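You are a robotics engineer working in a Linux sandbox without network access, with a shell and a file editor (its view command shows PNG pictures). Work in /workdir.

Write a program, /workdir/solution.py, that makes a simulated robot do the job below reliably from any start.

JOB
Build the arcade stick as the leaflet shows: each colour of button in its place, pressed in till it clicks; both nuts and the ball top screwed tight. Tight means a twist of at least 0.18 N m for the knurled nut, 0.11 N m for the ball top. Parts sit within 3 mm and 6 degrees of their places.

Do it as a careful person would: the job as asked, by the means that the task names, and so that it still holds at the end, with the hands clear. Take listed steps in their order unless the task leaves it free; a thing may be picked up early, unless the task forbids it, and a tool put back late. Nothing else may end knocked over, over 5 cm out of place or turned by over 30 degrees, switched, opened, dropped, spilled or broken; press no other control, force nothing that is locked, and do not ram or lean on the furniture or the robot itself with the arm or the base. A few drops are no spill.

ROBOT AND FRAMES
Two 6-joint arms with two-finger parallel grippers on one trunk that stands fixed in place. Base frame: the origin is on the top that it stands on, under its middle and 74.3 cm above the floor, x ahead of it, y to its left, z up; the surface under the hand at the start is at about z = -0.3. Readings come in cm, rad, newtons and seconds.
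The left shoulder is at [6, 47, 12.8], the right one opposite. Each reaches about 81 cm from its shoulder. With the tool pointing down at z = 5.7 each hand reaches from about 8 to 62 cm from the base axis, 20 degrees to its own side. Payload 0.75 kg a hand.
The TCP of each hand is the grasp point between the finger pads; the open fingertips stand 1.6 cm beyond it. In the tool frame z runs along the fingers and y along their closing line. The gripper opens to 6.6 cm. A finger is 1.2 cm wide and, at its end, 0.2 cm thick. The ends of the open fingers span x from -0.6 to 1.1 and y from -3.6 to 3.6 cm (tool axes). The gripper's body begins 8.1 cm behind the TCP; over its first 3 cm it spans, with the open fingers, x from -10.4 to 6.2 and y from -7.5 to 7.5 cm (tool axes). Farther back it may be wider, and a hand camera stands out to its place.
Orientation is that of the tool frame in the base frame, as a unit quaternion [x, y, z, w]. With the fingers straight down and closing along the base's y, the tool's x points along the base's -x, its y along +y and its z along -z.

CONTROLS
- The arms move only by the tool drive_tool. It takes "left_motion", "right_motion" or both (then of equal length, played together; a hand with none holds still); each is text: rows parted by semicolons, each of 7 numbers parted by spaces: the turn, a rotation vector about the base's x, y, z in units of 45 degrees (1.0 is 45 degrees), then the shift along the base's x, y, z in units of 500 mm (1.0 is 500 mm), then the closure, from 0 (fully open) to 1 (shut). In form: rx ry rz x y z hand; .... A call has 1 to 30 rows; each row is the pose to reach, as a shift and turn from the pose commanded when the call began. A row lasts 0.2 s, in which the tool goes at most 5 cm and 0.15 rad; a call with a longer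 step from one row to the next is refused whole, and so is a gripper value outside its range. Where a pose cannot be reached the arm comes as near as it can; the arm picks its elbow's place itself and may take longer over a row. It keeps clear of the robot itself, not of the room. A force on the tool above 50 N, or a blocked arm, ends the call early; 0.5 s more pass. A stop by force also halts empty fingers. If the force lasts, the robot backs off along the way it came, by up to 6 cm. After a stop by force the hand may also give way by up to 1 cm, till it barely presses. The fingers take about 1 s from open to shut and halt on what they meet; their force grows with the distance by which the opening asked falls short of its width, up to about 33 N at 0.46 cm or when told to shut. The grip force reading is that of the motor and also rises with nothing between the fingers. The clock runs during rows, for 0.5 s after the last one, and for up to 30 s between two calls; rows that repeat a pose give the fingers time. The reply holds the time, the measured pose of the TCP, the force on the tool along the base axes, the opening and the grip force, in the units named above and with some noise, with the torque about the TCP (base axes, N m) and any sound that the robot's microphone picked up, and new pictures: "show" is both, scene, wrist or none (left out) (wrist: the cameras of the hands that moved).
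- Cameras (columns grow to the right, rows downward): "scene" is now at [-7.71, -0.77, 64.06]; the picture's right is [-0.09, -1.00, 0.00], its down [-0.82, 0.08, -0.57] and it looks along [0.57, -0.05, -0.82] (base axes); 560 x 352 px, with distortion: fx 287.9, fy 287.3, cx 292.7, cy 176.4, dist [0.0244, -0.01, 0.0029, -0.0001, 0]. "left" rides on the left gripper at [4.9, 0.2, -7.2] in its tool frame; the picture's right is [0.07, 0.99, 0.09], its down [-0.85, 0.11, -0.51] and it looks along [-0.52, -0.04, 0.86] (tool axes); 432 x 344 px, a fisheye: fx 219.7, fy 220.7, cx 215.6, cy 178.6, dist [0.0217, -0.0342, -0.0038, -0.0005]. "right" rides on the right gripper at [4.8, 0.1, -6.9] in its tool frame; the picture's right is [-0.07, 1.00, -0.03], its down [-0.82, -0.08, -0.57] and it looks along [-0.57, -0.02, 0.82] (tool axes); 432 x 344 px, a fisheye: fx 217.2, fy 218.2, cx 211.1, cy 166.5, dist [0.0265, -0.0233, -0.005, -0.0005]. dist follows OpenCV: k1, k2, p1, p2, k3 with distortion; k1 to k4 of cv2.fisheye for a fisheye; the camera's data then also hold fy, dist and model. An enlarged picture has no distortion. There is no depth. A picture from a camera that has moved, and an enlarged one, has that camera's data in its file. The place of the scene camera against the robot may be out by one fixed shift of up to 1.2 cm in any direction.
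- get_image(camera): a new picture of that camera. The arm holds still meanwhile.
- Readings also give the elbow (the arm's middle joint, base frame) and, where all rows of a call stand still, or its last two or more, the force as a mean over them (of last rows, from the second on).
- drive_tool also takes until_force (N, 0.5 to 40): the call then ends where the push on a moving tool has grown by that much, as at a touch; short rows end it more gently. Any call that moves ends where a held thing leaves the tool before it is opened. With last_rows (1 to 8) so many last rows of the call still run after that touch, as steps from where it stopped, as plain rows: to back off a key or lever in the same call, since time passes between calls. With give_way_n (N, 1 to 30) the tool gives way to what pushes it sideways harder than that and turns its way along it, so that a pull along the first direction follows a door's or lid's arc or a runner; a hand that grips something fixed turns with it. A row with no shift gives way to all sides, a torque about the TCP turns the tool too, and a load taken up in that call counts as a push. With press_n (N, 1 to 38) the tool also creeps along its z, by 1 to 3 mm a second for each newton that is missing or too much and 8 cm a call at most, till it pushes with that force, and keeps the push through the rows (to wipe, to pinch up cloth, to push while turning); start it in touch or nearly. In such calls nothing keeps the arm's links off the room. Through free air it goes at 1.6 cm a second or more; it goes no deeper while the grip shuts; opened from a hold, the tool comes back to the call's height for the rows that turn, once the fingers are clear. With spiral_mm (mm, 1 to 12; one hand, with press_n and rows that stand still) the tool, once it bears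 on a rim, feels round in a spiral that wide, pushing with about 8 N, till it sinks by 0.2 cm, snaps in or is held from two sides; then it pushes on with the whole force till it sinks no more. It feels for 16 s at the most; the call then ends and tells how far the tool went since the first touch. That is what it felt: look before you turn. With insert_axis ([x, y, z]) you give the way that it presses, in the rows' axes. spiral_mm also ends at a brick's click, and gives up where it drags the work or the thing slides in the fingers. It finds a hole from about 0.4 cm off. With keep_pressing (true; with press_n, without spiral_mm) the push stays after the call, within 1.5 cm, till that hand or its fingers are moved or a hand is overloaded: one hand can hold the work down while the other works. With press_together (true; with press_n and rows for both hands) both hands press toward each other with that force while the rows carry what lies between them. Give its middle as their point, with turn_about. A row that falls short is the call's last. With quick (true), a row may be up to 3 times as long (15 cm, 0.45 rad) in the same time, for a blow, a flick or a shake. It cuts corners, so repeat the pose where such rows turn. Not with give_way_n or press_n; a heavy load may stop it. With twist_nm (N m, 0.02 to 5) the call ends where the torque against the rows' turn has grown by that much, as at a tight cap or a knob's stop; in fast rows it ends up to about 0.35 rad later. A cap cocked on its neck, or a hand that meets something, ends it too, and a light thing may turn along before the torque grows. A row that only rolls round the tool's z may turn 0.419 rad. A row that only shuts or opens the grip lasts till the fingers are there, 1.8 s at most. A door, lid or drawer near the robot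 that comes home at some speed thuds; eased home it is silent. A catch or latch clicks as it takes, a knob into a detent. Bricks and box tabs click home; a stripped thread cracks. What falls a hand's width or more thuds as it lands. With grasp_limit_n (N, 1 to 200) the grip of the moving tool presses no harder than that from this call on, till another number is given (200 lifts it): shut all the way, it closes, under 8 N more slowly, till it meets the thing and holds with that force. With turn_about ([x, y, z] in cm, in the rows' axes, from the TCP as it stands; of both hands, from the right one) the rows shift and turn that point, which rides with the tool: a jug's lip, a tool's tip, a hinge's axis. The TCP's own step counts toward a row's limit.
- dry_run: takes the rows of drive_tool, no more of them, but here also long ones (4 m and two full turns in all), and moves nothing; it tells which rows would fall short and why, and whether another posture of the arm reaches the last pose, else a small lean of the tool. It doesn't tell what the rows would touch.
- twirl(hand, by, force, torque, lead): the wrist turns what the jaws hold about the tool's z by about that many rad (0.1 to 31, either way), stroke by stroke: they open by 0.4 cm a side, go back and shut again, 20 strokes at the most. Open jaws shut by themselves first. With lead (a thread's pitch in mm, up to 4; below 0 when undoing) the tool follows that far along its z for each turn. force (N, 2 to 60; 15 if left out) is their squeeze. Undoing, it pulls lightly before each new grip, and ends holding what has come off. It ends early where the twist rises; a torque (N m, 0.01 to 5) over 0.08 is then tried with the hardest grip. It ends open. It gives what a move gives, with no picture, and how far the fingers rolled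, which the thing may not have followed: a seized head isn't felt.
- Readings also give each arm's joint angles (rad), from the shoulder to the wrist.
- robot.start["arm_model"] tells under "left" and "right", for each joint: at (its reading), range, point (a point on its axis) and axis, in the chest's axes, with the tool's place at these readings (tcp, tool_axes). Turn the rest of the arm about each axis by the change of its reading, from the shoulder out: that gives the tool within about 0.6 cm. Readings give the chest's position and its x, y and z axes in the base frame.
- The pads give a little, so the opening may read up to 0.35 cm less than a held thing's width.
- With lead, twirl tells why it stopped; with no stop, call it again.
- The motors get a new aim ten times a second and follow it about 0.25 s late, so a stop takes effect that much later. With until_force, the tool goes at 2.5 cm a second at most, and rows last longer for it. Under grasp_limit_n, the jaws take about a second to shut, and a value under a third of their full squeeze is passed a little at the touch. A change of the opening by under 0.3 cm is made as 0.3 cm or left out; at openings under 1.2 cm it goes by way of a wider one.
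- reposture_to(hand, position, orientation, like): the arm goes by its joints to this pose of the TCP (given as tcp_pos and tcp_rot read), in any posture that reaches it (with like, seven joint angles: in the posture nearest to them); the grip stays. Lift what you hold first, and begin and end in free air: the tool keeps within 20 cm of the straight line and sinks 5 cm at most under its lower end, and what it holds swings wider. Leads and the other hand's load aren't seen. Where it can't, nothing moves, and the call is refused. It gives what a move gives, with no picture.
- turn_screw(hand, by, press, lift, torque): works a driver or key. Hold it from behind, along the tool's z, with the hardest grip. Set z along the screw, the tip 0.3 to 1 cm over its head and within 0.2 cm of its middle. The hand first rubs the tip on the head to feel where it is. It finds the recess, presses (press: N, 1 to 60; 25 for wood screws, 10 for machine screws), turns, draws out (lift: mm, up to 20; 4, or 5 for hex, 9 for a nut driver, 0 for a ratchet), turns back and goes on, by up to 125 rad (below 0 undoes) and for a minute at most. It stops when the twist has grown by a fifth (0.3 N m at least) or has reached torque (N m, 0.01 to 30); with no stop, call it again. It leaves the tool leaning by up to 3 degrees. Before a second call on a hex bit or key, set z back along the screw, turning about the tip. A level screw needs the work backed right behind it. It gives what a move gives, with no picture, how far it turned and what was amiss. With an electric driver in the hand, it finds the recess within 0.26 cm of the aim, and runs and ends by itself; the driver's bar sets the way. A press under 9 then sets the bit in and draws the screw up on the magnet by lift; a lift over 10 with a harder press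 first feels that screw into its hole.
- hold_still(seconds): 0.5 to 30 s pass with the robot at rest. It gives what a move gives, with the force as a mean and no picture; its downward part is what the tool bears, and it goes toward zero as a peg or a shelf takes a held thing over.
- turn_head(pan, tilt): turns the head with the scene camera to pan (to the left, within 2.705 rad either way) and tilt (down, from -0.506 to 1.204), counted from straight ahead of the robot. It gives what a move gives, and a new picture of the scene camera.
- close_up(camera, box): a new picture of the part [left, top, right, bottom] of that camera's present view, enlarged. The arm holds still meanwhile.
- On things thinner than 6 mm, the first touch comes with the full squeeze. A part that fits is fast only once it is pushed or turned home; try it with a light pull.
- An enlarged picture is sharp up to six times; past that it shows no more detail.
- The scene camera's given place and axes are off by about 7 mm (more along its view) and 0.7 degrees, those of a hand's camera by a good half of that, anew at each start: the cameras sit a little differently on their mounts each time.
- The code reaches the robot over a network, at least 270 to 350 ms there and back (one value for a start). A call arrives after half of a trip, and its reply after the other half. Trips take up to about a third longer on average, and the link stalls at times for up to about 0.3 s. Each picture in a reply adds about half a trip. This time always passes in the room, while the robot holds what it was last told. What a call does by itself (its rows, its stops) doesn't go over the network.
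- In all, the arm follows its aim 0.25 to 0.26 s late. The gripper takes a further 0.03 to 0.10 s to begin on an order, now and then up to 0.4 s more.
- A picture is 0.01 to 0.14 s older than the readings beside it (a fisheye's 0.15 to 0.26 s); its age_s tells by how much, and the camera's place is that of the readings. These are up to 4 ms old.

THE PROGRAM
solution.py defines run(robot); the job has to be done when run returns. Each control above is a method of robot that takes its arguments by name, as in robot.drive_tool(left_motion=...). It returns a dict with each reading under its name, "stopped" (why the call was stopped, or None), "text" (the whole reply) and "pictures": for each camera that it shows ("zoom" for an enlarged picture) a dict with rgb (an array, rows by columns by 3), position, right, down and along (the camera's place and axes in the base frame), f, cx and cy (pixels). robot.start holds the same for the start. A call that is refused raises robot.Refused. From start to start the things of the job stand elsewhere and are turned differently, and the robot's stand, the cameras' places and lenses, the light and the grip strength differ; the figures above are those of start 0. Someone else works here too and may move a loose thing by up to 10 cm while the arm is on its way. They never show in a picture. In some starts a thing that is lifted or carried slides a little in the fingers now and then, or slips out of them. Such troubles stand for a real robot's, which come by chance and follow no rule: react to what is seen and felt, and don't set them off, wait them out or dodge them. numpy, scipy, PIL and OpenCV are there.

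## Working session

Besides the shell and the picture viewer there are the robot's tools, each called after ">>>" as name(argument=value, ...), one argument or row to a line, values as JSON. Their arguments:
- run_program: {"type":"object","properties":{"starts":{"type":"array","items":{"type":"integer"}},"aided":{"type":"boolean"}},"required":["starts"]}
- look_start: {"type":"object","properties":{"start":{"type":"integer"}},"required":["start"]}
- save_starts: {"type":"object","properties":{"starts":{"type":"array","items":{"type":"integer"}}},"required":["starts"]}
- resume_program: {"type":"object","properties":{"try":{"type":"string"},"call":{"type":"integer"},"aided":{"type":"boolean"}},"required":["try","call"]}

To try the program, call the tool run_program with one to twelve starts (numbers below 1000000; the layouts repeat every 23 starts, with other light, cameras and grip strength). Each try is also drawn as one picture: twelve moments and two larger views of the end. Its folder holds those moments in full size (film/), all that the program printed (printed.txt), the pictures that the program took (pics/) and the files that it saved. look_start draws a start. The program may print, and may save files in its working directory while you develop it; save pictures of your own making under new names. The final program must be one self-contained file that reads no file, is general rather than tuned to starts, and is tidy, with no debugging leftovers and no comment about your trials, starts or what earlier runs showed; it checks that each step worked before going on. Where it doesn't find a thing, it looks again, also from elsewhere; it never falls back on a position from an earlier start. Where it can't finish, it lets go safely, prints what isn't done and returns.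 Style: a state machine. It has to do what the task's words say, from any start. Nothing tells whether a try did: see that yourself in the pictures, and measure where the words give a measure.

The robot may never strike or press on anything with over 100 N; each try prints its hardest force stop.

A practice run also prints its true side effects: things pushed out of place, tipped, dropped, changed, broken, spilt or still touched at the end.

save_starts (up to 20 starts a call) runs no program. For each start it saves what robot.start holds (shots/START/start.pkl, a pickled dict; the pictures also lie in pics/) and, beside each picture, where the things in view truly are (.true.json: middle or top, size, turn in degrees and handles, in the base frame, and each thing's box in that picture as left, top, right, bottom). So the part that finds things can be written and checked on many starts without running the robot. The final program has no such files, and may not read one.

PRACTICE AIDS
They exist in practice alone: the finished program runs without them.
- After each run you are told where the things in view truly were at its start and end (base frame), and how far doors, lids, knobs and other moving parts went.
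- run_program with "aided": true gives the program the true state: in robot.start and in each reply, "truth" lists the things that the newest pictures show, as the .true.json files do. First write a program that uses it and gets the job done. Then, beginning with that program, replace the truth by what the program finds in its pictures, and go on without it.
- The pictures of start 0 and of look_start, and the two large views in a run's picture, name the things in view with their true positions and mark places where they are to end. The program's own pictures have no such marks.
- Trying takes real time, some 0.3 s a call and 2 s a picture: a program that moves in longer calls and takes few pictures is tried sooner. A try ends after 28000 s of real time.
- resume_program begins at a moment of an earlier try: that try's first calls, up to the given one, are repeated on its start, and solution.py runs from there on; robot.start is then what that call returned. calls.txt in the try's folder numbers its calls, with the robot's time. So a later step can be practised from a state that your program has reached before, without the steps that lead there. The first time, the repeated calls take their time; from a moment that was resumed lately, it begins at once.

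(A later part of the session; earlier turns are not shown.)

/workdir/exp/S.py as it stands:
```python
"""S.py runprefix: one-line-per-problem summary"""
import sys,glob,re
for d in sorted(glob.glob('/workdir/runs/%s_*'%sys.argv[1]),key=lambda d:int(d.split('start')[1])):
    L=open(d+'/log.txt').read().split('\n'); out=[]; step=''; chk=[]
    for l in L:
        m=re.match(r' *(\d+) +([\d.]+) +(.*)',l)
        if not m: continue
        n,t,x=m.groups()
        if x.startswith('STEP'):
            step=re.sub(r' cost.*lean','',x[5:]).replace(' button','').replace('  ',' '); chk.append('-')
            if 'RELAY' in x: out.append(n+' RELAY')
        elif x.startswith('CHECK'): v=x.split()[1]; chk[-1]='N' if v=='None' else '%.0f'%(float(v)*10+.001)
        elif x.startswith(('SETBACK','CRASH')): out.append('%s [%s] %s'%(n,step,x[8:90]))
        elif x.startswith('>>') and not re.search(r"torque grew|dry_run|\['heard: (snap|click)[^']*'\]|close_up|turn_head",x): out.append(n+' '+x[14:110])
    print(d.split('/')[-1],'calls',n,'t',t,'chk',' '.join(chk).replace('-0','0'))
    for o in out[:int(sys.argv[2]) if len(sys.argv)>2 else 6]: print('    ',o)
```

>>> run_program(
  starts=[69,71,72,73,74,77,78,80,82,85,86,87],
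  aided=true,
)

```text
start 69: the program ran to its end; ended at 2541 s after 1333 calls; force stops 0; side effects: none; picture: runs/032_start69/film.png
truly, at the start (base frame, cm): arcade stick case middle [33.0, -11.4, 3.3], turned 178.0 degrees; joystick unit middle [25.7, 34.2, 4.0], turned -159.0 degrees; square gate middle [17.8, 10.7, 0.1], turned -98.0 degrees; mounting plate middle [35.2, 20.1, 1.6], turned -62.0 degrees; dust washer middle [35.7, 10.5, 1.3], turned -62.0 degrees; shaft sleeve middle [48.9, 27.8, 1.2], turned 97.0 degrees; knurled nut middle [14.0, 33.0, 0.4], turned 166.0 degrees; knurled nut middle [21.7, 26.2, 0.4], turned 93.0 degrees; ball top middle [34.1, 33.2, 1.4], turned -11.0 degrees; large arcade button middle [20.7, -33.4, 1.2], turned -169.0 degrees; large arcade button middle [50.8, -51.8, 1.2], turned -83.0 degrees; large arcade button middle [56.9, -35.6, 1.2], turned -115.0 degrees; large arcade button middle [25.0, -45.9, 1.2], turned 73.0 degrees; large arcade button middle [48.3, -27.9, 1.2], turned -122.0 degrees; large arcade button middle [36.5, -55.3, 1.2], turned 50.0 degrees; large arcade button middle [40.8, -44.9, 1.2], turned -11.0 degrees
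truly, at the end (base frame, cm): arcade stick case middle [33.2, -12.5, 3.3], turned 175.0 degrees; joystick unit middle [43.7, -12.5, 5.9], turned -96.0 degrees; square gate middle [43.7, -12.5, 4.6], turned -95.0 degrees; mounting plate middle [43.8, -12.5, 5.4], turned 175.0 degrees; dust washer middle [43.7, -12.5, 5.8], turned -63.0 degrees; shaft sleeve middle [43.7, -12.5, 7.5], turned -28.0 degrees; knurled nut middle [44.2, -7.1, 6.3], turned 11.0 degrees; knurled nut middle [43.3, -17.9, 6.3], turned -19.0 degrees; ball top middle [43.7, -12.5, 10.9], turned -127.0 degrees; large arcade button middle [21.1, -7.8, 4.6], turned -165.0 degrees; large arcade button middle [25.8, -9.0, 4.6], turned -130.0 degrees; large arcade button middle [35.4, -8.6, 4.6], turned -54.0 degrees; large arcade button middle [30.6, -9.4, 4.6], turned 126.0 degrees; large arcade button middle [25.4, -13.9, 4.6], turned -110.0 degrees; large arcade button middle [20.6, -12.7, 4.6], turned 84.0 degrees; large arcade button middle [30.2, -14.3, 4.6], turned 38.0 degrees
The arcade stick is built.

start 71: the program ran to its end; ended at 2180 s after 1024 calls; force stops 0; side effects: none; picture: runs/032_start71/film.png
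truly, at the start (base frame, cm): arcade stick case middle [37.7, 5.8, 3.2], turned -94.0 degrees; joystick unit middle [24.0, 35.3, 3.9], turned -94.0 degrees; square gate middle [26.2, 43.5, 0.2], turned -117.0 degrees; mounting plate middle [48.2, 38.0, 1.6], turned -87.0 degrees; dust washer middle [44.6, 29.6, 1.3], turned -87.0 degrees; shaft sleeve middle [57.1, 44.0, 1.3], turned -51.0 degrees; knurled nut middle [51.8, 57.7, 0.5], turned 177.0 degrees; knurled nut middle [34.1, 39.3, 0.5], turned 120.0 degrees; ball top middle [20.8, 25.1, 1.4], turned -38.0 degrees; large arcade button middle [39.4, -24.2, 1.2], turned -84.0 degrees; large arcade button middle [13.7, 2.0, 1.2], turned 5.0 degrees; large arcade button middle [33.1, -34.5, 1.2], turned -164.0 degrees; large arcade button middle [31.8, -23.3, 1.2], turned 30.0 degrees; large arcade button middle [33.8, -16.4, 1.2], turned -23.0 degrees; large arcade button middle [19.5, 10.8, 1.2], turned 80.0 degrees; large arcade button middle [58.4, -26.4, 1.2], turned -3.0 degrees
truly, at the end (base frame, cm): arcade stick case middle [37.3, 6.0, 3.2], turned -94.0 degrees; joystick unit middle [37.2, 16.0, 5.7], turned -95.0 degrees; square gate middle [37.1, 16.0, 4.5], turned -94.0 degrees; mounting plate middle [37.2, 15.9, 5.2], turned -94.0 degrees; dust washer middle [37.2, 16.0, 5.6], turned -87.0 degrees; shaft sleeve middle [37.1, 16.0, 7.2], turned -86.0 degrees; knurled nut middle [42.3, 15.6, 6.1], turned -12.0 degrees; knurled nut middle [32.0, 16.3, 6.1], turned -50.0 degrees; ball top middle [37.2, 16.0, 10.4], turned -146.0 degrees; large arcade button middle [33.1, -5.6, 4.4], turned -82.0 degrees; large arcade button middle [39.1, 3.1, 4.4], turned 30.0 degrees; large arcade button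 middle [38.8, -1.4, 4.4], turned -134.0 degrees; large arcade button middle [37.7, -5.9, 4.4], turned 42.0 degrees; large arcade button middle [33.6, 8.1, 4.4], turned -28.0 degrees; large arcade button middle [34.5, 3.4, 4.4], turned 94.0 degrees; large arcade button middle [34.2, -1.1, 4.4], turned 9.0 degrees
GRASP: the blue small button is not where it was
INSERT: a move was stopped: stopped in row 4 (left hand): the held thing left the tool; the commanded pose is now the measured one
The arcade stick is built.

start 72: the program ran to its end; ended at 2286 s after 1021 calls; force stops 0; side effects: none; picture: runs/032_start72/film.png
truly, at the start (base frame, cm): arcade stick case middle [40.0, 5.9, 3.2], turned -83.0 degrees; joystick unit middle [25.3, 5.3, 3.8], turned -1.0 degrees; square gate middle [16.8, 1.1, 0.0], turned -145.0 degrees; mounting plate middle [37.2, 41.9, 1.5], turned -73.0 degrees; dust washer middle [33.4, 32.8, 1.2], turned 111.0 degrees; shaft sleeve middle [24.6, 31.7, 1.2], turned 56.0 degrees; knurled nut middle [34.4, 53.4, 0.3], turned -112.0 degrees; knurled nut middle [53.0, 41.8, 0.3], turned 101.0 degrees; ball top middle [52.9, -19.3, 1.3], turned 149.0 degrees; large arcade button middle [24.5, -23.2, 1.1], turned 161.0 degrees; large arcade button middle [24.1, 24.0, 1.1], turned 177.0 degrees; large arcade button middle [37.9, -26.1, 1.1], turned 128.0 degrees; large arcade button middle [36.2, -17.8, 1.1], turned 55.0 degrees; large arcade button middle [28.2, -13.2, 1.1], turned -116.0 degrees; large arcade button middle [59.1, -19.3, 1.1], turned 161.0 degrees; large arcade button middle [9.1, -18.2, 1.1], turned 118.0 degrees
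truly, at the end (base frame, cm): arcade stick case middle [39.9, 5.9, 3.2], turned -83.0 degrees; joystick unit middle [38.0, 15.9, 5.7], turned -83.0 degrees; square gate middle [38.0, 15.9, 4.4], turned -173.0 degrees; mounting plate middle [37.9, 15.9, 5.2], turned -83.0 degrees; dust washer middle [33.4, 32.8, 1.2], turned 111.0 degrees; shaft sleeve middle [24.6, 31.7, 1.2], turned 56.0 degrees; knurled nut middle [47.4, 17.3, 5.6], turned 0.0 degrees; knurled nut middle [43.2, 16.5, 6.1], turned 71.0 degrees; ball top middle [52.9, -19.3, 1.3], turned 149.0 degrees; large arcade button middle [37.8, -6.6, 4.4], turned 161.0 degrees; large arcade button middle [42.3, 3.3, 4.4], turned 178.0 degrees; large arcade button middle [42.8, -1.3, 4.4], turned 149.0 degrees; large arcade button middle [42.6, -6.0, 4.4], turned 59.0 degrees; large arcade button middle [35.8, 7.2, 4.4], turned -134.0 degrees; large arcade button middle [37.6, 2.8, 4.4], turned -167.0 degrees; large arcade button middle [38.1, -1.9, 4.4], turned 85.0 degrees
INSERT: the case is not where it was
INSERT: the case is not where it was
INSERT: the mounting plate catches on its way in
INSERT: the case is not where it was
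INSERT: the knurled nut catches on its way in
SCREW: the fingers get no hold on the knurled nut
CHECK: the knurled nut is not in its seat
The knurled nut is not to be found.
Not done: knurled nut, dust washer, shaft sleeve, ball top

start 73: the program ran to its end; ended at 2212 s after 1103 calls; force stops 0; side effects: none; picture: runs/032_start73/film.png
truly, at the start (base frame, cm): arcade stick case middle [26.3, 2.5, 3.1], turned 0.0 degrees; joystick unit middle [1.5, 9.4, 3.7], turned 64.0 degrees; square gate middle [39.6, 35.6, 0.2], turned 92.0 degrees; mounting plate middle [30.5, 28.6, 1.6], turned 85.0 degrees; dust washer middle [25.1, 22.1, 1.3], turned -114.0 degrees; shaft sleeve middle [16.7, 15.2, 1.3], turned 54.0 degrees; knurled nut middle [7.7, 23.2, 0.5], turned -78.0 degrees; knurled nut middle [44.6, 18.9, 0.5], turned 15.0 degrees; ball top middle [29.5, 39.6, 1.4], turned -138.0 degrees; large arcade button middle [46.6, -48.6, 1.2], turned -141.0 degrees; large arcade button middle [2.4, -22.8, 1.2], turned -162.0 degrees; large arcade button middle [41.1, -19.8, 1.2], turned 85.0 degrees; large arcade button middle [24.2, -48.2, 1.2], turned 144.0 degrees; large arcade button middle [14.1, -22.9, 1.2], turned -117.0 degrees; large arcade button middle [20.4, -22.4, 1.2], turned -137.0 degrees; large arcade button middle [29.5, -22.3, 1.2], turned -102.0 degrees
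truly, at the end (base frame, cm): arcade stick case middle [26.2, 2.6, 3.1], turned -1.0 degrees; square gate middle [16.9, 2.0, 4.3], turned -1.0 degrees; mounting plate middle [17.0, 2.0, 4.9], turned 0.0 degrees; dust washer middle [16.9, 2.0, 5.3], turned -143.0 degrees; shaft sleeve middle [16.9, 2.0, 6.8], turned 46.0 degrees; knurled nut middle [17.0, 6.8, 5.8], turned 41.0 degrees; knurled nut middle [16.9, -2.9, 5.8], turned 109.0 degrees; ball top middle [16.9, 2.0, 9.9], turned -67.0 degrees; large arcade button middle [24.5, 3.4, 4.3], turned -69.0 degrees; large arcade button middle [33.1, 0.0, 4.3], turned 137.0 degrees; large arcade button middle [33.1, 4.4, 4.3], turned 62.0 degrees; large arcade button middle [28.8, 0.1, 4.3], turned 167.0 degrees; large arcade button middle [24.5, -1.0, 4.3], turned -122.0 degrees; large arcade button middle [37.4, 3.6, 4.3], turned 176.0 degrees; large arcade button middle [28.8, 4.5, 4.3], turned -106.0 degrees; large arcade button middle [37.3, -0.7, 4.3], turned 168.0 degrees
The arcade stick is built.

start 74: the program ran to its end; ended at 2362 s after 1226 calls; force stops 0; side effects: none; picture: runs/032_start74/film.png
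truly, at the start (base frame, cm): arcade stick case middle [35.7, -10.7, 3.0], turned -84.0 degrees; joystick unit middle [19.1, -10.8, 3.7], turned -17.0 degrees; square gate middle [21.1, 13.1, 0.0], turned 145.0 degrees; mounting plate middle [40.5, 22.8, 1.4], turned -81.0 degrees; dust washer middle [37.9, 14.2, 1.1], turned -81.0 degrees; shaft sleeve middle [47.0, 9.3, 1.1], turned 176.0 degrees; knurled nut middle [26.8, 25.4, 0.3], turned 109.0 degrees; knurled nut middle [29.5, 20.0, 0.3], turned -17.0 degrees; ball top middle [12.6, 10.8, 1.2], turned 36.0 degrees; large arcade button middle [29.9, -33.9, 1.1], turned 9.0 degrees; large arcade button middle [46.5, -46.7, 1.1], turned -155.0 degrees; large arcade button middle [49.0, -34.2, 1.1], turned 47.0 degrees; large arcade button middle [57.1, -47.6, 1.1], turned 60.0 degrees; large arcade button middle [50.0, -17.2, 1.1], turned 83.0 degrees; large arcade button middle [49.1, -1.0, 1.1], turned -172.0 degrees; large arcade button middle [22.5, -42.6, 1.1], turned 68.0 degrees
truly, at the end (base frame, cm): arcade stick case middle [35.7, -10.2, 3.0], turned -86.0 degrees; joystick unit middle [34.2, -0.6, 5.4], turned 3.0 degrees; square gate middle [34.3, -0.6, 4.3], turned 94.0 degrees; mounting plate middle [34.3, -0.6, 4.9], turned -86.0 degrees; dust washer middle [34.2, -0.6, 5.3], turned -73.0 degrees; shaft sleeve middle [34.2, -0.6, 6.9], turned -178.0 degrees; knurled nut middle [29.2, -0.9, 5.9], turned 117.0 degrees; knurled nut middle [39.3, -0.2, 5.9], turned -17.0 degrees; ball top middle [34.2, -0.6, 10.1], turned 97.0 degrees; large arcade button middle [36.3, -8.4, 4.2], turned 29.0 degrees; large arcade button middle [37.8, -12.8, 4.2], turned -110.0 degrees; large arcade button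 middle [38.1, -17.3, 4.2], turned 91.0 degrees; large arcade button middle [37.7, -21.8, 4.2], turned 95.0 degrees; large arcade button middle [31.8, -8.7, 4.2], turned 105.0 degrees; large arcade button middle [33.3, -13.1, 4.2], turned 105.0 degrees; large arcade button middle [33.6, -17.6, 4.2], turned 71.0 degrees
GRASP: the orange small button is not where it was
GRASP: the yellow large button is not where it was
GRASP: the yellow large button is not where it was
GRASP: the white large button is not where it was
GRASP: the white large button is not where it was
INSERT: the case is not where it was
INSERT: the knurled nut catches on its way in
The arcade stick is built.

start 77: the program ran to its end; ended at 2397 s after 1153 calls; force stops 0; side effects: none; picture: runs/032_start77/film.png
truly, at the start (base frame, cm): arcade stick case middle [39.0, -6.8, 2.8], turned -95.0 degrees; joystick unit middle [17.4, 17.4, 3.5], turned -179.0 degrees; square gate middle [8.9, 24.1, -0.4], turned 51.0 degrees; mounting plate middle [39.4, 25.4, 1.1], turned -63.0 degrees; dust washer middle [39.6, 15.9, 0.8], turned -63.0 degrees; shaft sleeve middle [26.4, 37.4, 0.7], turned -157.0 degrees; knurled nut middle [26.0, 18.7, -0.1], turned 114.0 degrees; knurled nut middle [48.5, 36.3, -0.1], turned 80.0 degrees; ball top middle [23.8, 42.5, 0.9], turned -43.0 degrees; large arcade button middle [26.4, -35.9, 0.7], turned -98.0 degrees; large arcade button middle [45.6, -37.0, 0.7], turned -10.0 degrees; large arcade button middle [54.1, -44.4, 0.7], turned 128.0 degrees; large arcade button middle [35.1, -32.5, 0.7], turned -126.0 degrees; large arcade button middle [11.7, -0.9, 0.7], turned 86.0 degrees; large arcade button middle [23.9, -5.3, 0.7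], turned -124.0 degrees; large arcade button middle [63.0, -29.2, 0.7], turned 177.0 degrees
truly, at the end (base frame, cm): arcade stick case middle [39.0, -6.8, 2.8], turned -95.0 degrees; joystick unit middle [39.0, 3.6, 5.4], turned 174.0 degrees; square gate middle [39.0, 3.6, 4.1], turned -3.0 degrees; mounting plate middle [38.9, 3.6, 4.8], turned 86.0 degrees; dust washer middle [38.9, 3.7, 5.3], turned -50.0 degrees; shaft sleeve middle [38.9, 3.7, 7.0], turned -180.0 degrees; knurled nut middle [33.6, 4.1, 5.8], turned -52.0 degrees; knurled nut middle [44.3, 3.2, 5.8], turned -122.0 degrees; ball top middle [39.0, 3.6, 10.3], turned -10.0 degrees; large arcade button middle [39.9, -5.0, 4.1], turned -74.0 degrees; large arcade button middle [40.8, -9.8, 4.1], turned 43.0 degrees; large arcade button middle [40.4, -14.6, 4.1], turned 169.0 degrees; large arcade button middle [39.2, -19.3, 4.1], turned -113.0 degrees; large arcade button middle [35.1, -4.6, 4.1], turned -10.0 degrees; large arcade button middle [35.9, -9.5, 4.1], turned -94.0 degrees; large arcade button middle [35.5, -14.2, 4.1], turned -153.0 degrees
GRASP: the square gate is not where it was
INSERT: the knurled nut catches on its way in
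RECOVER: a move was stopped: stopped in row 4 (left hand): the held thing left the tool; the commanded pose is now the measured one
The arcade stick is built.

start 78: the program ran to its end; ended at 2243 s after 1132 calls; force stops 0; side effects: none; picture: runs/032_start78/film.png
truly, at the start (base frame, cm): arcade stick case middle [32.5, -11.4, 2.7], turned -88.0 degrees; joystick unit middle [20.1, 31.9, 3.4], turned -5.0 degrees; square gate middle [15.7, 9.0, -0.4], turned 123.0 degrees; mounting plate middle [37.1, 20.2, 1.1], turned 55.0 degrees; dust washer middle [32.6, 11.5, 0.7], turned -71.0 degrees; shaft sleeve middle [38.1, 33.8, 0.7], turned 45.0 degrees; knurled nut middle [7.6, 31.2, -0.1], turned -173.0 degrees; knurled nut middle [16.7, -0.5, -0.1], turned 21.0 degrees; ball top middle [13.6, -30.3, 0.8], turned -26.0 degrees; large arcade button middle [48.4, -39.4, 0.7], turned 5.0 degrees; large arcade button middle [15.8, -15.5, 0.7], turned 141.0 degrees; large arcade button middle [30.5, 33.3, 0.7], turned -131.0 degrees; large arcade button middle [19.7, -47.5, 0.7], turned -13.0 degrees; large arcade button middle [29.8, -54.2, 0.7], turned 166.0 degrees; large arcade button middle [19.8, -35.1, 0.7], turned -43.0 degrees; large arcade button middle [37.9, -37.7, 0.7], turned -81.0 degrees
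truly, at the end (base frame, cm): arcade stick case middle [32.1, -11.5, 2.7], turned -88.0 degrees; joystick unit middle [30.9, -1.3, 5.3], turned -90.0 degrees; square gate middle [31.0, -1.4, 4.0], turned 91.0 degrees; mounting plate middle [30.9, -1.2, 4.7], turned 92.0 degrees; dust washer middle [30.9, -1.3, 5.1], turned -58.0 degrees; shaft sleeve middle [30.9, -1.3, 6.8], turned -3.0 degrees; knurled nut middle [25.6, -1.5, 5.7], turned -58.0 degrees; knurled nut middle [36.2, -1.1, 5.7], turned 18.0 degrees; ball top middle [30.9, -1.3, 10.2], turned 18.0 degrees; large arcade button middle [32.8, -9.7, 4.0], turned 47.0 degrees; large arcade button middle [29.6, -19.2, 4.0], turned 118.0 degrees; large arcade button middle [28.0, -9.8, 4.0], turned -147.0 degrees; large arcade button middle [29.4, -14.5, 4.0], turned 43.0 degrees; large arcade button middle [34.4, -19.0, 4.0], turned -105.0 degrees; large arcade button middle [33.7, -23.7, 4.0], turned -21.0 degrees; large arcade button middle [34.2, -14.3, 4.0], turned -27.0 degrees
The arcade stick is built.

start 80: the program ran to its end; ended at 2005 s after 977 calls; force stops 0; side effects: none; picture: runs/032_start80/film.png
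truly, at the start (base frame, cm): arcade stick case middle [33.8, -7.4, 2.7], turned -91.0 degrees; joystick unit middle [23.2, 18.5, 3.4], turned -25.0 degrees; square gate middle [38.7, 46.0, -0.3], turned 84.0 degrees; mounting plate middle [38.7, 24.8, 1.1], turned -88.0 degrees; dust washer middle [35.1, 16.6, 0.9], turned -88.0 degrees; shaft sleeve middle [47.2, 9.2, 0.8], turned 16.0 degrees; knurled nut middle [13.1, 33.9, 0.0], turned -124.0 degrees; knurled nut middle [10.4, 28.4, 0.0], turned 100.0 degrees; ball top middle [11.2, 21.6, 0.9], turned 44.0 degrees; large arcade button middle [20.4, -25.4, 0.8], turned -70.0 degrees; large arcade button middle [39.2, -40.5, 0.8], turned -26.0 degrees; large arcade button middle [45.9, -36.9, 0.8], turned -41.0 degrees; large arcade button middle [35.4, -50.1, 0.8], turned -122.0 degrees; large arcade button middle [29.8, -42.0, 0.8], turned 76.0 degrees; large arcade button middle [20.6, -42.0, 0.8], turned -153.0 degrees; large arcade button middle [13.8, 3.0, 0.8], turned -175.0 degrees
truly, at the end (base frame, cm): arcade stick case middle [33.9, -7.1, 2.7], turned -89.0 degrees; joystick unit middle [32.9, 2.6, 5.1], turned -89.0 degrees; square gate middle [32.8, 2.7, 4.0], turned 1.0 degrees; mounting plate middle [32.8, 2.7, 4.6], turned -89.0 degrees; dust washer middle [35.1, 16.6, 0.9], turned -88.0 degrees; shaft sleeve middle [47.2, 9.2, 0.8], turned 16.0 degrees; knurled nut middle [13.1, 33.9, 0.0], turned -124.0 degrees; knurled nut middle [38.7, 0.2, 5.5], turned -178.0 degrees; ball top middle [11.2, 21.6, 0.9], turned 44.0 degrees; large arcade button middle [30.7, -18.7, 3.9], turned -75.0 degrees; large arcade button middle [35.9, -9.7, 3.9], turned 39.0 degrees; large arcade button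 middle [35.9, -14.2, 3.9], turned -6.0 degrees; large arcade button middle [35.3, -18.6, 3.9], turned -71.0 degrees; large arcade button middle [30.0, -5.4, 3.9], turned 102.0 degrees; large arcade button middle [31.3, -9.8, 3.9], turned -24.0 degrees; large arcade button middle [31.4, -14.3, 3.9], turned 154.0 degrees
GRASP: the blue small button is not where it was
INSERT: the knurled nut catches on its way in
INSERT: the knurled nut catches on its way in
INSERT: a move was stopped: stopped in row 20 (left hand): the arm was blocked; the commanded pose is now the measured one
SCREW: the fingers get no hold on the knurled nut
CHECK: the knurled nut is not in its seat
SCREW: the fingers get no hold on the knurled nut
SCREW: the fingers get no hold on the knurled nut
SCREW: the fingers get no hold on the knurled nut
SCREW: the fingers get no hold on the knurled nut
SCREW: the fingers get no hold on the knurled nut
SCREW: the fingers get no hold on the knurled nut
SCREW: the fingers get no hold on the knurled nut
SCREW: the fingers get no hold on the knurled nut
SCREW: the fingers get no hold on the knurled nut
SCREW: the fingers get no hold on the knurled nut
SCREW: the fingers get no hold on the knurled nut
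SCREW: the fingers get no hold on the knurled nut
SCREW: the fingers get no hold on the knurled nut
SCREW: the fingers get no hold on the knurled nut
SCREW: the fingers get no hold on the knurled nut
SCREW: the fingers get no hold on the knurled nut
Not done: knurled nut, knurled nut, dust washer, shaft sleeve, ball top

start 82: the program ran to its end; ended at 2213 s after 1034 calls; force stops 0; side effects: none; picture: runs/032_start82/film.png
truly, at the start (base frame, cm): arcade stick case middle [34.3, 9.4, 3.0], turned -101.0 degrees; joystick unit middle [13.1, 14.9, 3.7], turned 25.0 degrees; square gate middle [32.8, 53.7, -0.2], turned 151.0 degrees; mounting plate middle [42.9, 39.5, 1.3], turned -101.0 degrees; dust washer middle [37.2, 31.8, 1.0], turned -101.0 degrees; shaft sleeve middle [41.8, 47.9, 0.9], turned 103.0 degrees; knurled nut middle [14.8, 27.8, 0.1], turned 175.0 degrees; knurled nut middle [31.3, 43.0, 0.1], turned 110.0 degrees; ball top middle [24.5, 52.3, 1.0], turned -178.0 degrees; large arcade button middle [25.8, -19.3, 0.9], turned 153.0 degrees; large arcade button middle [32.5, -20.2, 0.9], turned 26.0 degrees; large arcade button middle [7.4, -14.7, 0.9], turned 36.0 degrees; large arcade button middle [15.0, 5.2, 0.9], turned 52.0 degrees; large arcade button middle [14.3, -1.9, 0.9], turned -78.0 degrees; large arcade button middle [25.1, -11.1, 0.9], turned -85.0 degrees; large arcade button middle [46.7, -16.3, 0.9], turned 100.0 degrees
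truly, at the end (base frame, cm): arcade stick case middle [34.2, 9.4, 3.0], turned -101.0 degrees; joystick unit middle [35.3, 19.8, 5.5], turned 78.0 degrees; square gate middle [35.3, 19.8, 4.3], turned 168.0 degrees; mounting plate middle [35.3, 19.8, 5.0], turned -101.0 degrees; dust washer middle [35.3, 19.8, 5.4], turned -118.0 degrees; shaft sleeve middle [35.3, 19.8, 7.1], turned 63.0 degrees; knurled nut middle [30.0, 20.8, 6.0], turned 13.0 degrees; knurled nut middle [40.6, 18.8, 6.0], turned -93.0 degrees; ball top middle [35.3, 19.8, 10.5], turned -58.0 degrees; large arcade button middle [28.4, -2.2, 4.3], turned 139.0 degrees; large arcade button middle [35.7, 6.2, 4.3], turned 42.0 degrees; large arcade button middle [30.6, 12.0, 4.3], turned 63.0 degrees; large arcade button middle [33.2, -3.1, 4.3], turned 31.0 degrees; large arcade button middle [34.9, 1.5, 4.3], turned -77.0 degrees; large arcade button middle [30.9, 7.1, 4.3], turned -103.0 degrees; large arcade button middle [30.0, 2.4, 4.3], turned 102.0 degrees
GRASP: the yellow large button is not where it was
The arcade stick is built.

start 85: the program ran to its end; ended at 2326 s after 1212 calls; force stops 0; side effects: none; picture: runs/032_start85/film.png
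truly, at the start (base frame, cm): arcade stick case middle [33.4, 4.6, 2.9], turned -89.0 degrees; joystick unit middle [20.5, 41.5, 3.6], turned 58.0 degrees; square gate middle [16.9, 19.5, -0.5], turned -109.0 degrees; mounting plate middle [39.4, 35.7, 1.1], turned -105.0 degrees; dust washer middle [33.3, 28.5, 0.8], turned 95.0 degrees; shaft sleeve middle [16.2, 5.5, 0.7], turned -40.0 degrees; knurled nut middle [26.1, 49.8, -0.1], turned 121.0 degrees; knurled nut middle [11.5, 32.5, -0.1], turned 11.0 degrees; ball top middle [47.8, -1.1, 0.9], turned 25.0 degrees; large arcade button middle [13.0, -19.1, 0.7], turned -139.0 degrees; large arcade button middle [29.0, -26.0, 0.7], turned 31.0 degrees; large arcade button middle [38.1, -26.8, 0.7], turned -106.0 degrees; large arcade button middle [32.1, -35.8, 0.7], turned 149.0 degrees; large arcade button middle [48.9, -36.7, 0.7], turned 33.0 degrees; large arcade button middle [10.1, -26.8, 0.7], turned 157.0 degrees; large arcade button middle [48.7, 47.1, 0.7], turned 105.0 degrees
truly, at the end (base frame, cm): arcade stick case middle [33.1, 5.0, 2.9], turned -90.0 degrees; joystick unit middle [32.3, 15.7, 5.5], turned -2.0 degrees; square gate middle [32.2, 15.7, 4.2], turned 179.0 degrees; mounting plate middle [32.4, 15.7, 4.9], turned -90.0 degrees; dust washer middle [32.3, 15.8, 5.4], turned 100.0 degrees; shaft sleeve middle [32.2, 15.8, 7.1], turned -9.0 degrees; knurled nut middle [37.9, 15.7, 6.0], turned -7.0 degrees; knurled nut middle [26.7, 15.8, 6.0], turned -67.0 degrees; ball top middle [32.3, 15.7, 10.6], turned 107.0 degrees; large arcade button middle [29.3, -7.8, 4.2], turned -178.0 degrees; large arcade button middle [30.2, -2.9, 4.2], turned 27.0 degrees; large arcade button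 middle [28.9, 7.0, 4.2], turned -93.0 degrees; large arcade button middle [34.3, -7.9, 4.2], turned 179.0 degrees; large arcade button middle [35.2, -2.9, 4.2], turned 81.0 degrees; large arcade button middle [30.2, 2.0, 4.2], turned -127.0 degrees; large arcade button middle [35.2, 2.0, 4.2], turned 47.0 degrees
GRASP: the red large button is not where it was
INSERT: the case is not where it was
INSERT: the knurled nut catches on its way in
The arcade stick is built.

start 86: the program ran to its end; ended at 2551 s after 1211 calls; force stops 0; side effects: none; picture: runs/032_start86/film.png
truly, at the start (base frame, cm): arcade stick case middle [34.0, -3.1, 3.2], turned -89.0 degrees; joystick unit middle [16.3, 9.3, 3.8], turned 38.0 degrees; square gate middle [44.8, 38.6, 0.1], turned 45.0 degrees; mounting plate middle [29.7, 33.2, 1.5], turned -84.0 degrees; dust washer middle [26.5, 24.7, 1.2], turned -84.0 degrees; shaft sleeve middle [47.3, 22.4, 1.2], turned 13.0 degrees; knurled nut middle [17.4, 30.7, 0.4], turned -8.0 degrees; knurled nut middle [15.0, 17.3, 0.4], turned -144.0 degrees; ball top middle [7.8, 31.8, 1.3], turned -145.0 degrees; large arcade button middle [10.7, -21.0, 1.2], turned -65.0 degrees; large arcade button middle [15.7, -14.3, 1.2], turned 28.0 degrees; large arcade button middle [22.7, -32.1, 1.2], turned -103.0 degrees; large arcade button middle [18.8, -22.0, 1.2], turned -9.0 degrees; large arcade button middle [15.2, -2.5, 1.2], turned 10.0 degrees; large arcade button middle [36.8, -29.9, 1.2], turned 57.0 degrees; large arcade button middle [3.1, -31.1, 1.2], turned -100.0 degrees
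truly, at the end (base frame, cm): arcade stick case middle [33.5, -2.7, 3.2], turned -89.0 degrees; joystick unit middle [32.5, 7.1, 5.6], turned 0.0 degrees; square gate middle [32.5, 7.2, 4.4], turned 1.0 degrees; mounting plate middle [32.4, 7.2, 5.1], turned -89.0 degrees; dust washer middle [32.5, 7.1, 5.5], turned -76.0 degrees; shaft sleeve middle [32.5, 7.1, 7.1], turned -14.0 degrees; knurled nut middle [27.4, 7.1, 6.0], turned -68.0 degrees; knurled nut middle [37.7, 7.3, 6.0], turned -174.0 degrees; ball top middle [32.5, 7.1, 10.3], turned -160.0 degrees; large arcade button middle [34.3, -0.9, 4.4], turned -87.0 degrees; large arcade button middle [35.5, -5.5, 4.4], turned 35.0 degrees; large arcade button middle [29.6, -1.0, 4.4], turned -83.0 degrees; large arcade button middle [30.9, -5.6, 4.4], turned -13.0 degrees; large arcade button middle [35.6, -10.0, 4.4], turned -15.0 degrees; large arcade button middle [34.9, -14.6, 4.4], turned 75.0 degrees; large arcade button middle [31.0, -10.1, 4.4], turned -122.0 degrees
GRASP: the green large button is not where it was
The arcade stick is built.

start 87: the program ran to its end; ended at 2604 s after 1338 calls; force stops 0; side effects: none; picture: runs/032_start87/film.png
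truly, at the start (base frame, cm): arcade stick case middle [37.0, 3.7, 3.2], turned -77.0 degrees; joystick unit middle [18.3, 4.5, 3.8], turned -5.0 degrees; square gate middle [14.6, 30.0, 0.3], turned -177.0 degrees; mounting plate middle [35.2, 36.7, 1.7], turned -95.0 degrees; dust washer middle [30.8, 29.3, 1.4], turned -95.0 degrees; shaft sleeve middle [50.0, 46.8, 1.3], turned 40.0 degrees; knurled nut middle [19.4, 17.1, 0.6], turned -121.0 degrees; knurled nut middle [31.4, 46.3, 0.6], turned 137.0 degrees; ball top middle [49.2, 28.6, 1.5], turned 84.0 degrees; large arcade button middle [59.7, -27.5, 1.3], turned 81.0 degrees; large arcade button middle [65.8, -22.1, 1.3], turned -20.0 degrees; large arcade button middle [61.7, -14.9, 1.3], turned 118.0 degrees; large arcade button middle [32.9, -39.5, 1.3], turned 79.0 degrees; large arcade button middle [9.7, -32.2, 1.3], turned -157.0 degrees; large arcade button middle [8.2, -9.4, 1.3], turned -71.0 degrees; large arcade button middle [53.8, -14.3, 1.3], turned 90.0 degrees
truly, at the end (base frame, cm): arcade stick case middle [39.0, 3.6, 3.2], turned -85.0 degrees; joystick unit middle [37.4, 12.9, 5.5], turned 4.0 degrees; square gate middle [37.4, 12.9, 4.4], turned -176.0 degrees; mounting plate middle [37.3, 13.0, 5.0], turned -85.0 degrees; dust washer middle [37.4, 12.9, 5.4], turned -90.0 degrees; shaft sleeve middle [37.3, 12.9, 6.9], turned -11.0 degrees; knurled nut middle [32.5, 12.5, 5.9], turned -81.0 degrees; knurled nut middle [42.2, 13.3, 5.9], turned 105.0 degrees; ball top middle [37.4, 12.9, 10.0], turned 102.0 degrees; large arcade button middle [39.6, 5.4, 4.3], turned 115.0 degrees; large arcade button middle [37.1, -3.5, 4.3], turned 4.0 degrees; large arcade button middle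 [35.2, 5.0, 4.3], turned -130.0 degrees; large arcade button middle [41.1, -7.4, 4.3], turned 126.0 degrees; large arcade button middle [41.4, -3.1, 4.3], turned -168.0 degrees; large arcade button middle [36.7, 0.8, 4.3], turned -28.0 degrees; large arcade button middle [41.1, 1.2, 4.3], turned 126.0 degrees
GRASP: the orange small button is not where it was
INSERT: the large button catches on its way in
INSERT: the large button catches on its way in
INSERT: the large button catches on its way in
INSERT: the large button catches on its way in
INSERT: the large button catches on its way in
INSERT: the large button catches on its way in
INSERT: the large button catches on its way in
INSERT: the large button catches on its way in
SCREW: a move was stopped: stopped in row 4 (left hand): the held thing left the tool; the commanded pose is now the measured one
SCREW: a move was stopped: stopped in row 4 (left hand): the held thing left the tool; the commanded pose is now the measured one
SCREW: a move was stopped: stopped in row 4 (left hand): the held thing left the tool; the commanded pose is now the measured one
The arcade stick is built.
```

```bash
cd /workdir; python3 exp/S.py 032 9 | cut -c1-170; cat exp/L.sh
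```

```text
032_start69 calls 1333 t 2540.7 chk 2 2 5 1 3 1 4 1 0 4 - 0 -1 - 0 - - - 1 - 3 - -
     402 RELAY
     472 RELAY
     533 RELAY
     1021 RELAY
     1070 RELAY
032_start71 calls 1024 t 2180.1 chk 2 - 1 2 1 3 3 2 1 2 5 0 0 0 - - -1 -1 -
     116 [blue small right 0.26 r 62 56] grasp the blue small button is not where it was
     419 ['stopped in row 4 (left hand): the held thing left the tool; the commanded pose is now the meas
     419 [joystick unit left -0.00 r 21 44] insert a move was stopped: stopped in row 4 (left hand): the held thing left the t
032_start72 calls 1021 t 2285.7 chk 1 2 3 1 1 1 1 1 2 4 0 1 0 N -
     481 [mounting plate left -0.00 r 32 45] insert the case is not where it was
     487 [mounting plate left -0.00 r 32 45] insert the case is not where it was
     506 [mounting plate left -0.00 r 32 45] insert the mounting plate catches on its way in
     509 [mounting plate left -0.00 r 32 45] insert the case is not where it was
     562 [knurled nut left -0.00 r 29 48] insert the knurled nut catches on its way in
     619 [knurled nut left -0.00 r 29 48] screw the fingers get no hold on the knurled nut
     630 [knurled nut left -0.00 r 29 48] check the knurled nut is not in its seat
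032_start73 calls 1103 t 2212.2 chk 2 1 3 1 1 1 4 1 1 0 0 0 0 - - 0 1 -
     79 ["right hand out of reach, approached as far as the arm can: row 5 (row 5: the arm would meet th
032_start74 calls 1226 t 2361.7 chk - 0 2 2 - - 2 3 - 1 2 - 1 1 2 -1 0 0 - - -1 -2 -
     79 [orange small right -0.00 r 40 48] grasp the orange small button is not where it was
     173 [yellow large right -0.00 r 42 47] grasp the yellow large button is not where it was
     177 [yellow large right -0.00 r 18 47] grasp the yellow large button is not where it was
     243 [white large right -0.00 r 52 41] grasp the white large button is not where it was
     305 [white large right -0.38 r 63 43] grasp the white large button is not where it was
     463 [mounting plate left 0.08 r 43 56] insert the case is not where it was
     513 [knurled nut left 0.16 r 37 58] insert the knurled nut catches on its way in
032_start77 calls 1153 t 2396.4 chk 5 1 4 2 5 3 3 3 2 5 -1 - 0 0 7 - 0 0 -
     485 [square gate left -0.00 r 23 54] grasp the square gate is not where it was
     567 [knurled nut left 0.16 r 43 58] insert the knurled nut catches on its way in
     568 ['stopped in row 4 (left hand): the held thing left the tool; the commanded pose is now the meas
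     569 [knurled nut left 0.16 r 43 58] recover a move was stopped: stopped in row 4 (left hand): the held thing left the 
032_start78 calls 1132 t 2242.9 chk 1 2 3 1 3 2 0 1 2 3 -1 0 0 - - 0 2 -
032_start80 calls 977 t 2004.4 chk 1 - 2 4 0 1 2 1 0 1 3 -1 1 0 N 15
     113 [blue small right -0.00 r 24 44] grasp the blue small button is not where it was
     516 [knurled nut left -0.00 r 19 55] insert the knurled nut catches on its way in
     532 [knurled nut left -0.00 r 19 55] insert the knurled nut catches on its way in
     538 ['stopped in row 20 (left hand): the arm was blocked; the commanded pose is now the measured one
     538 [knurled nut left -0.00 r 19 55] insert a move was stopped: stopped in row 20 (left hand): the arm was blocked; the
     597 [knurled nut left -0.00 r 19 55] screw the fingers get no hold on the knurled nut
     608 [knurled nut left -0.00 r 19 55] check the knurled nut is not in its seat
     664 [knurled nut left 0.16 r 56 55] screw the fingers get no hold on the knurled nut
     682 [knurled nut left 0.16 r 56 55] screw the fingers get no hold on the knurled nut
032_start82 calls 1034 t 2213.1 chk 1 2 4 - 1 4 1 2 1 1 4 3 1 0 - - 0 1 -
     166 [yellow large right 0.26 r 51 61] grasp the yellow large button is not where it was
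032_start85 calls 1212 t 2325.8 chk 2 1 1 0 - 1 1 1 0 0 3 3 1 1 - - -1 0 -
     216 [red large right -0.00 r 46 53] grasp the red large button is not where it was
     478 [mounting plate left -0.00 r 35 41] insert the case is not where it was
     545 [knurled nut left -0.00 r 20 45] insert the knurled nut catches on its way in
032_start86 calls 1211 t 2550.9 chk 1 2 - 4 2 1 1 1 1 1 2 -2 0 1 - - 0 -1 -
     144 [green large right -0.00 r 31 54] grasp the green large button is not where it was
032_start87 calls 1338 t 2604.2 chk 1 - 2 1 1 2 1 - 1 1 1 3 0 0 0 1 - 0 0 -
     115 [orange small right 0.08 r 42 57] grasp the orange small button is not where it was
     304 [red large right 0.38 r 64 58] insert the large button catches on its way in
     319 [red large right 0.38 r 64 58] insert the large button catches on its way in
     334 [red large right 0.38 r 64 58] insert the large button catches on its way in
     350 [red large right 0.38 r 64 58] insert the large button catches on its way in
     367 [red large right 0.38 r 64 58] insert the large button catches on its way in
     381 [red large right 0.38 r 64 58] insert the large button catches on its way in
     396 [red large right 0.38 r 64 58] insert the large button catches on its way in
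     412 [red large right 0.38 r 64 58] insert the large button catches on its way in
#!/bin/bash
# L.sh run from to [exclude]: compact log between call numbers
sed -E 's/^ *([0-9]+) +[0-9.]+ +/\1 /; s/-0\.0([] ])/0\1/g; s/([[ ])0\.0([] ])/\10\2/g' /workdir/runs/$1/log.txt | awk -v a=$2 -v b=$3 '$1>=a && $1<=b' | grep -Ev "${4:-XXXX}" | cut -c1-${W:-200}
```

```bash
cd /workdir; W=120 exp/L.sh 032_start72 476 622 "settle|roll -?[0-9.]+ got.* g 3[0-9]XX" | awk '!/roll 0.41/' | head -130
```

```text
479 held 0.88 [-0.3 0.4 0.1 0 -0.1 0] open 5.81/5.85
481 held 0.85 [0.1 0 0.2 0 0 0.1] open 5.81/5.85
481 SETBACK insert the case is not where it was
487 held 0.88 [0.3 0 0.1 -0.1 -0.1 -0.1] open 5.81/5.85
487 SETBACK insert the case is not where it was
493 held 0.88 [-0.1 0 0.0 0 0 0] open 5.81/5.85
493 case 1.00 23 [1.7 -0.2 0.7 -0.2 0.4 -0.1]
493 sight miss [1.0 -2.6 -0.1] z 6.00 TRUE [-1.8 3.4] z [11.0, 11.7] tilt 1
496 held 0.90 [0 -0.2 0 -0.1 0 0] open 5.81/5.85
496 case 0.98 63 [0.3 0 -0.8 0.3 -0.3 0.1]
496 sight miss [-0.2 -1.2 0.3] z 2.27 TRUE [-0.6 1.5] z [7.0, 7.8] tilt 1
497 trim 6 miss [-0.1 1.1 0] z 1.96 F -1
498 trim 2 miss [-0.3 0.3 0] z 1.94 F 1
499 trim 1 miss [1.1 -1.3 0.1] z 1.89 F -2
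500 trim 0 miss [0.9 -0.7 0.1] z 1.89 F -1
501 sink 6 miss [-2.4 1.8 -0.5] z 1.86 F 4
502 sink 8 miss [-2.3 1.3 0] z 1.81 F 4
503 sink 10 sway 1.0 miss [-2.5 1.5 -0.3] z 1.78 F 9
504 sink 11 sway 1.5 miss [-2.6 1.5 0.1] z 1.77 F 11
505 sink 12 sway 2.0 miss [-2.3 1.2 0.1] z 1.76 F 11
506 sink 12 sway 2.0 miss [-2.5 1.3 0.2] z 1.75 F 10
506 SETBACK insert the mounting plate catches on its way in
509 held 0.87 [0.2 0.1 0.1 2.3 -0.4 0] open 5.81/5.85
509 SETBACK insert the case is not where it was
515 held 0.83 [-0.1 0 0.1 0 0.0 0] open 5.81/5.85
515 case 1.00 24 [-2.4 0 1.2 -0.4 0.4 0]
515 sight miss [1.4 1.5 0.6] z 5.90 TRUE [-2.5 -0.2] z [10.9, 11.7] tilt 1
519 held 0.91 [-0.1 -0.1 0.1 -0.1 0 -0.1] open 5.81/5.85
519 case 1.00 61 [0.9 0.8 -1.2 0.2 -0.2 0.1]
519 sight miss [1.7 -0.6 -0.1] z 2.39 TRUE [-2.4 0.8] z [7.2, 8.0] tilt 1
520 trim 6 miss [-1.0 -0.1 0.3] z 2.26 F 2
521 trim 6 miss [1.2 -0.5 0] z 1.89 F -1
522 trim 0 miss [0 0.5 0] z 1.88 F -2
523 trim 0 miss [-0.6 0.5 0] z 1.89 F -0
524 sink 6 miss [-0.3 0.5 0] z 1.86 F 3
525 sink 8 miss [1.1 0.5 0.2] z 1.56 F -1
526 sink 6 miss [0.5 1.0 0.3] z 1.17 F -1
527 sink 6 miss [0.7 0.6 0.1] z 0.98 F 2
528 release miss [0.5 0.6 0.2] z 0.59
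532 case 0.81 322 [-0.2 -0.8 0.5 0.1 -0.1 -0.1]
532 CHECK 0.03 panel z 5.11 TRUE [-0.5 1.5] z [4.9, 5.4] tilt 0
532 STEP knurled nut left cost 2.7 lean -0.00  r 29 48
534 hover 0.73 [1.2 5.5 -3.2 -0.3 0 -10.9]
540 held 0.73 [-0.3 0 -1.1 -0.1 0.9 0] open 2.40/2.47
542 held 0.91 [-0.5 -0.3 1.7 0.1 -0.2 0] open 2.40/2.47
542 case 0.80 211 [0 0.6 -0.5 0 0.3 -0.1]
542 sight miss [2.6 -0.1 0] z 3.22 TRUE [-2.8 1.1] z [8.0, 9.4] tilt 1
544 held 0.93 [-0.4 -0.3 0.3 0.2 0.3 0] open 2.40/2.47
544 case 0.80 193 [0.3 0.4 -0.2 -0.2 0.2 0.1]
544 sight miss [0.5 -0.7 0] z 2.18 TRUE [0.4 1.0] z [6.9, 8.4] tilt 1
545 trim 6 miss [-0.5 0.3 0] z 1.99 F 2
546 trim 2 miss [0.1 -0.2 0] z 1.98 F 1
547 trim 2 miss [0.1 -0.1 0] z 1.98 F 2
548 trim 2 miss [0.1 -0.1 0] z 1.98 F 4
549 sink 6 miss [0 -0.1 0] z 1.98 F 7
550 sink 8 miss [0 -0.1 0] z 1.98 F 9
551 sink 10 sway 1.0 miss [-0.5 0.2 0] z 1.99 F 9
552 sink 11 sway 1.5 miss [-0.9 0.7 0] z 1.99 F 8
553 sink 12 sway 2.0 miss [-0.5 0.5 0] z 1.99 F 8
554 sink 12 sway 2.0 miss [-0.5 0.3 0] z 1.99 F 13
555 sink 8 miss [-0.6 0.3 0] z 1.98 F 12
556 sink 13 miss [-1.0 0.7 0] z 1.99 F 9
557 roll 0.50 got 0.494  M 0.07 lead 7 at [2.6 -3.3 22.4] w 2.40 g 33
558 roll 0.50 got 0.497  M 0.08 lead 10 at [2.3 -4.3 22.3] w 2.40 g 33
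559 roll 0.50 got 0.499  M 0.09 lead 11 at [2.4 -4.3 22.3] w 2.40 g 34
560 sink -8 miss [-3.2 1.8 0] z 2.17 F 0
561 sink -8 miss [-4.1 0.7 0] z 2.39 F -2
562 sink -8 miss [-4.8 0.4 0] z 2.64 F -1
562 SETBACK insert the knurled nut catches on its way in
565 held 0.90 [0 0.2 0 -0.1 0 0] open 2.40/2.47
565 case 0.81 206 [-0.7 -0.4 -0.1 0.1 0.1 -0.4]
565 sight miss [0.9 0.2 0] z 3.03 TRUE [-0.3 0.3] z [7.8, 9.2] tilt 0
567 held 0.90 [-0.1 0 -0.1 0 0 0] open 2.40/2.47
567 case 0.81 197 [0.4 0.5 -0.1 0 -0.1 0.4]
567 sight miss [0.9 -0.2 0] z 2.16 TRUE [0.4 1.0] z [6.9, 8.3] tilt 1
568 trim 6 miss [-1.9 0.7 0] z 2.10 F 3
569 trim 4 miss [0.2 -0.6 0] z 2.00 F 3
570 trim 2 miss [0.1 -0.4 0] z 2.00 F 7
571 trim 2 miss [0 -0.3 0] z 2.00 F 7
572 sink 6 miss [-0.5 0.1 0] z 2.00 F 10
573 sink 8 miss [-1.0 0.4 0] z 2.00 F 7
574 sink 10 sway 1.0 miss [-1.5 1.2 0] z 2.00 F 14
575 sink 11 sway 1.5 miss [-2.4 2.1 0] z 1.99 F 15
576 sink 12 sway 2.0 miss [-2.3 2.2 0] z 1.98 F 10
577 sink 12 sway 2.0 miss [-1.7 2.0 0] z 1.98 F 14
578 sink 8 miss [-1.8 2.3 0] z 1.98 F 10
579 sink 13 miss [-2.2 2.9 0] z 1.96 F 13
580 roll 0.50 got 0.488  M 0.09 lead 13 at [4.3 -6.7 22.5] w 2.40 g 33
581 roll 0.50 got 0.500  M 0.08 lead 13 at [3.8 -8.5 22.3] w 2.40 g 32
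582 roll 0.50 got 0.501  M 0.08 lead 12 at [2.9 -10.0 18.4] w 2.40 g 33
583 sink -8 miss [-3.5 8.1 0] z 1.60 F -1
584 sink -8 miss [-3.7 8.1 0] z 1.60 F 1
585 sink -8 miss [-4.4 8.6 0] z 1.60 F 0
586 sink -8 miss [-4.7 8.6 0] z 1.63 F -0
586 release miss [-4.7 8.6 0] z 1.63
592 case 0.63 201 [-0.9 -0.6 -0.4 0.1 0 0]
606 roll 0.20 got 0.204  M 0.00 lead 12 at [0.7 -1.3 11.1] w 2.27 g 33
609 roll -4.70 got -4.685  M -0.00 lead -5 at [1.2 -2.3 10.0] w 4.08 g 0
619 SETBACK screw the fingers get no hold on the knurled nut
```

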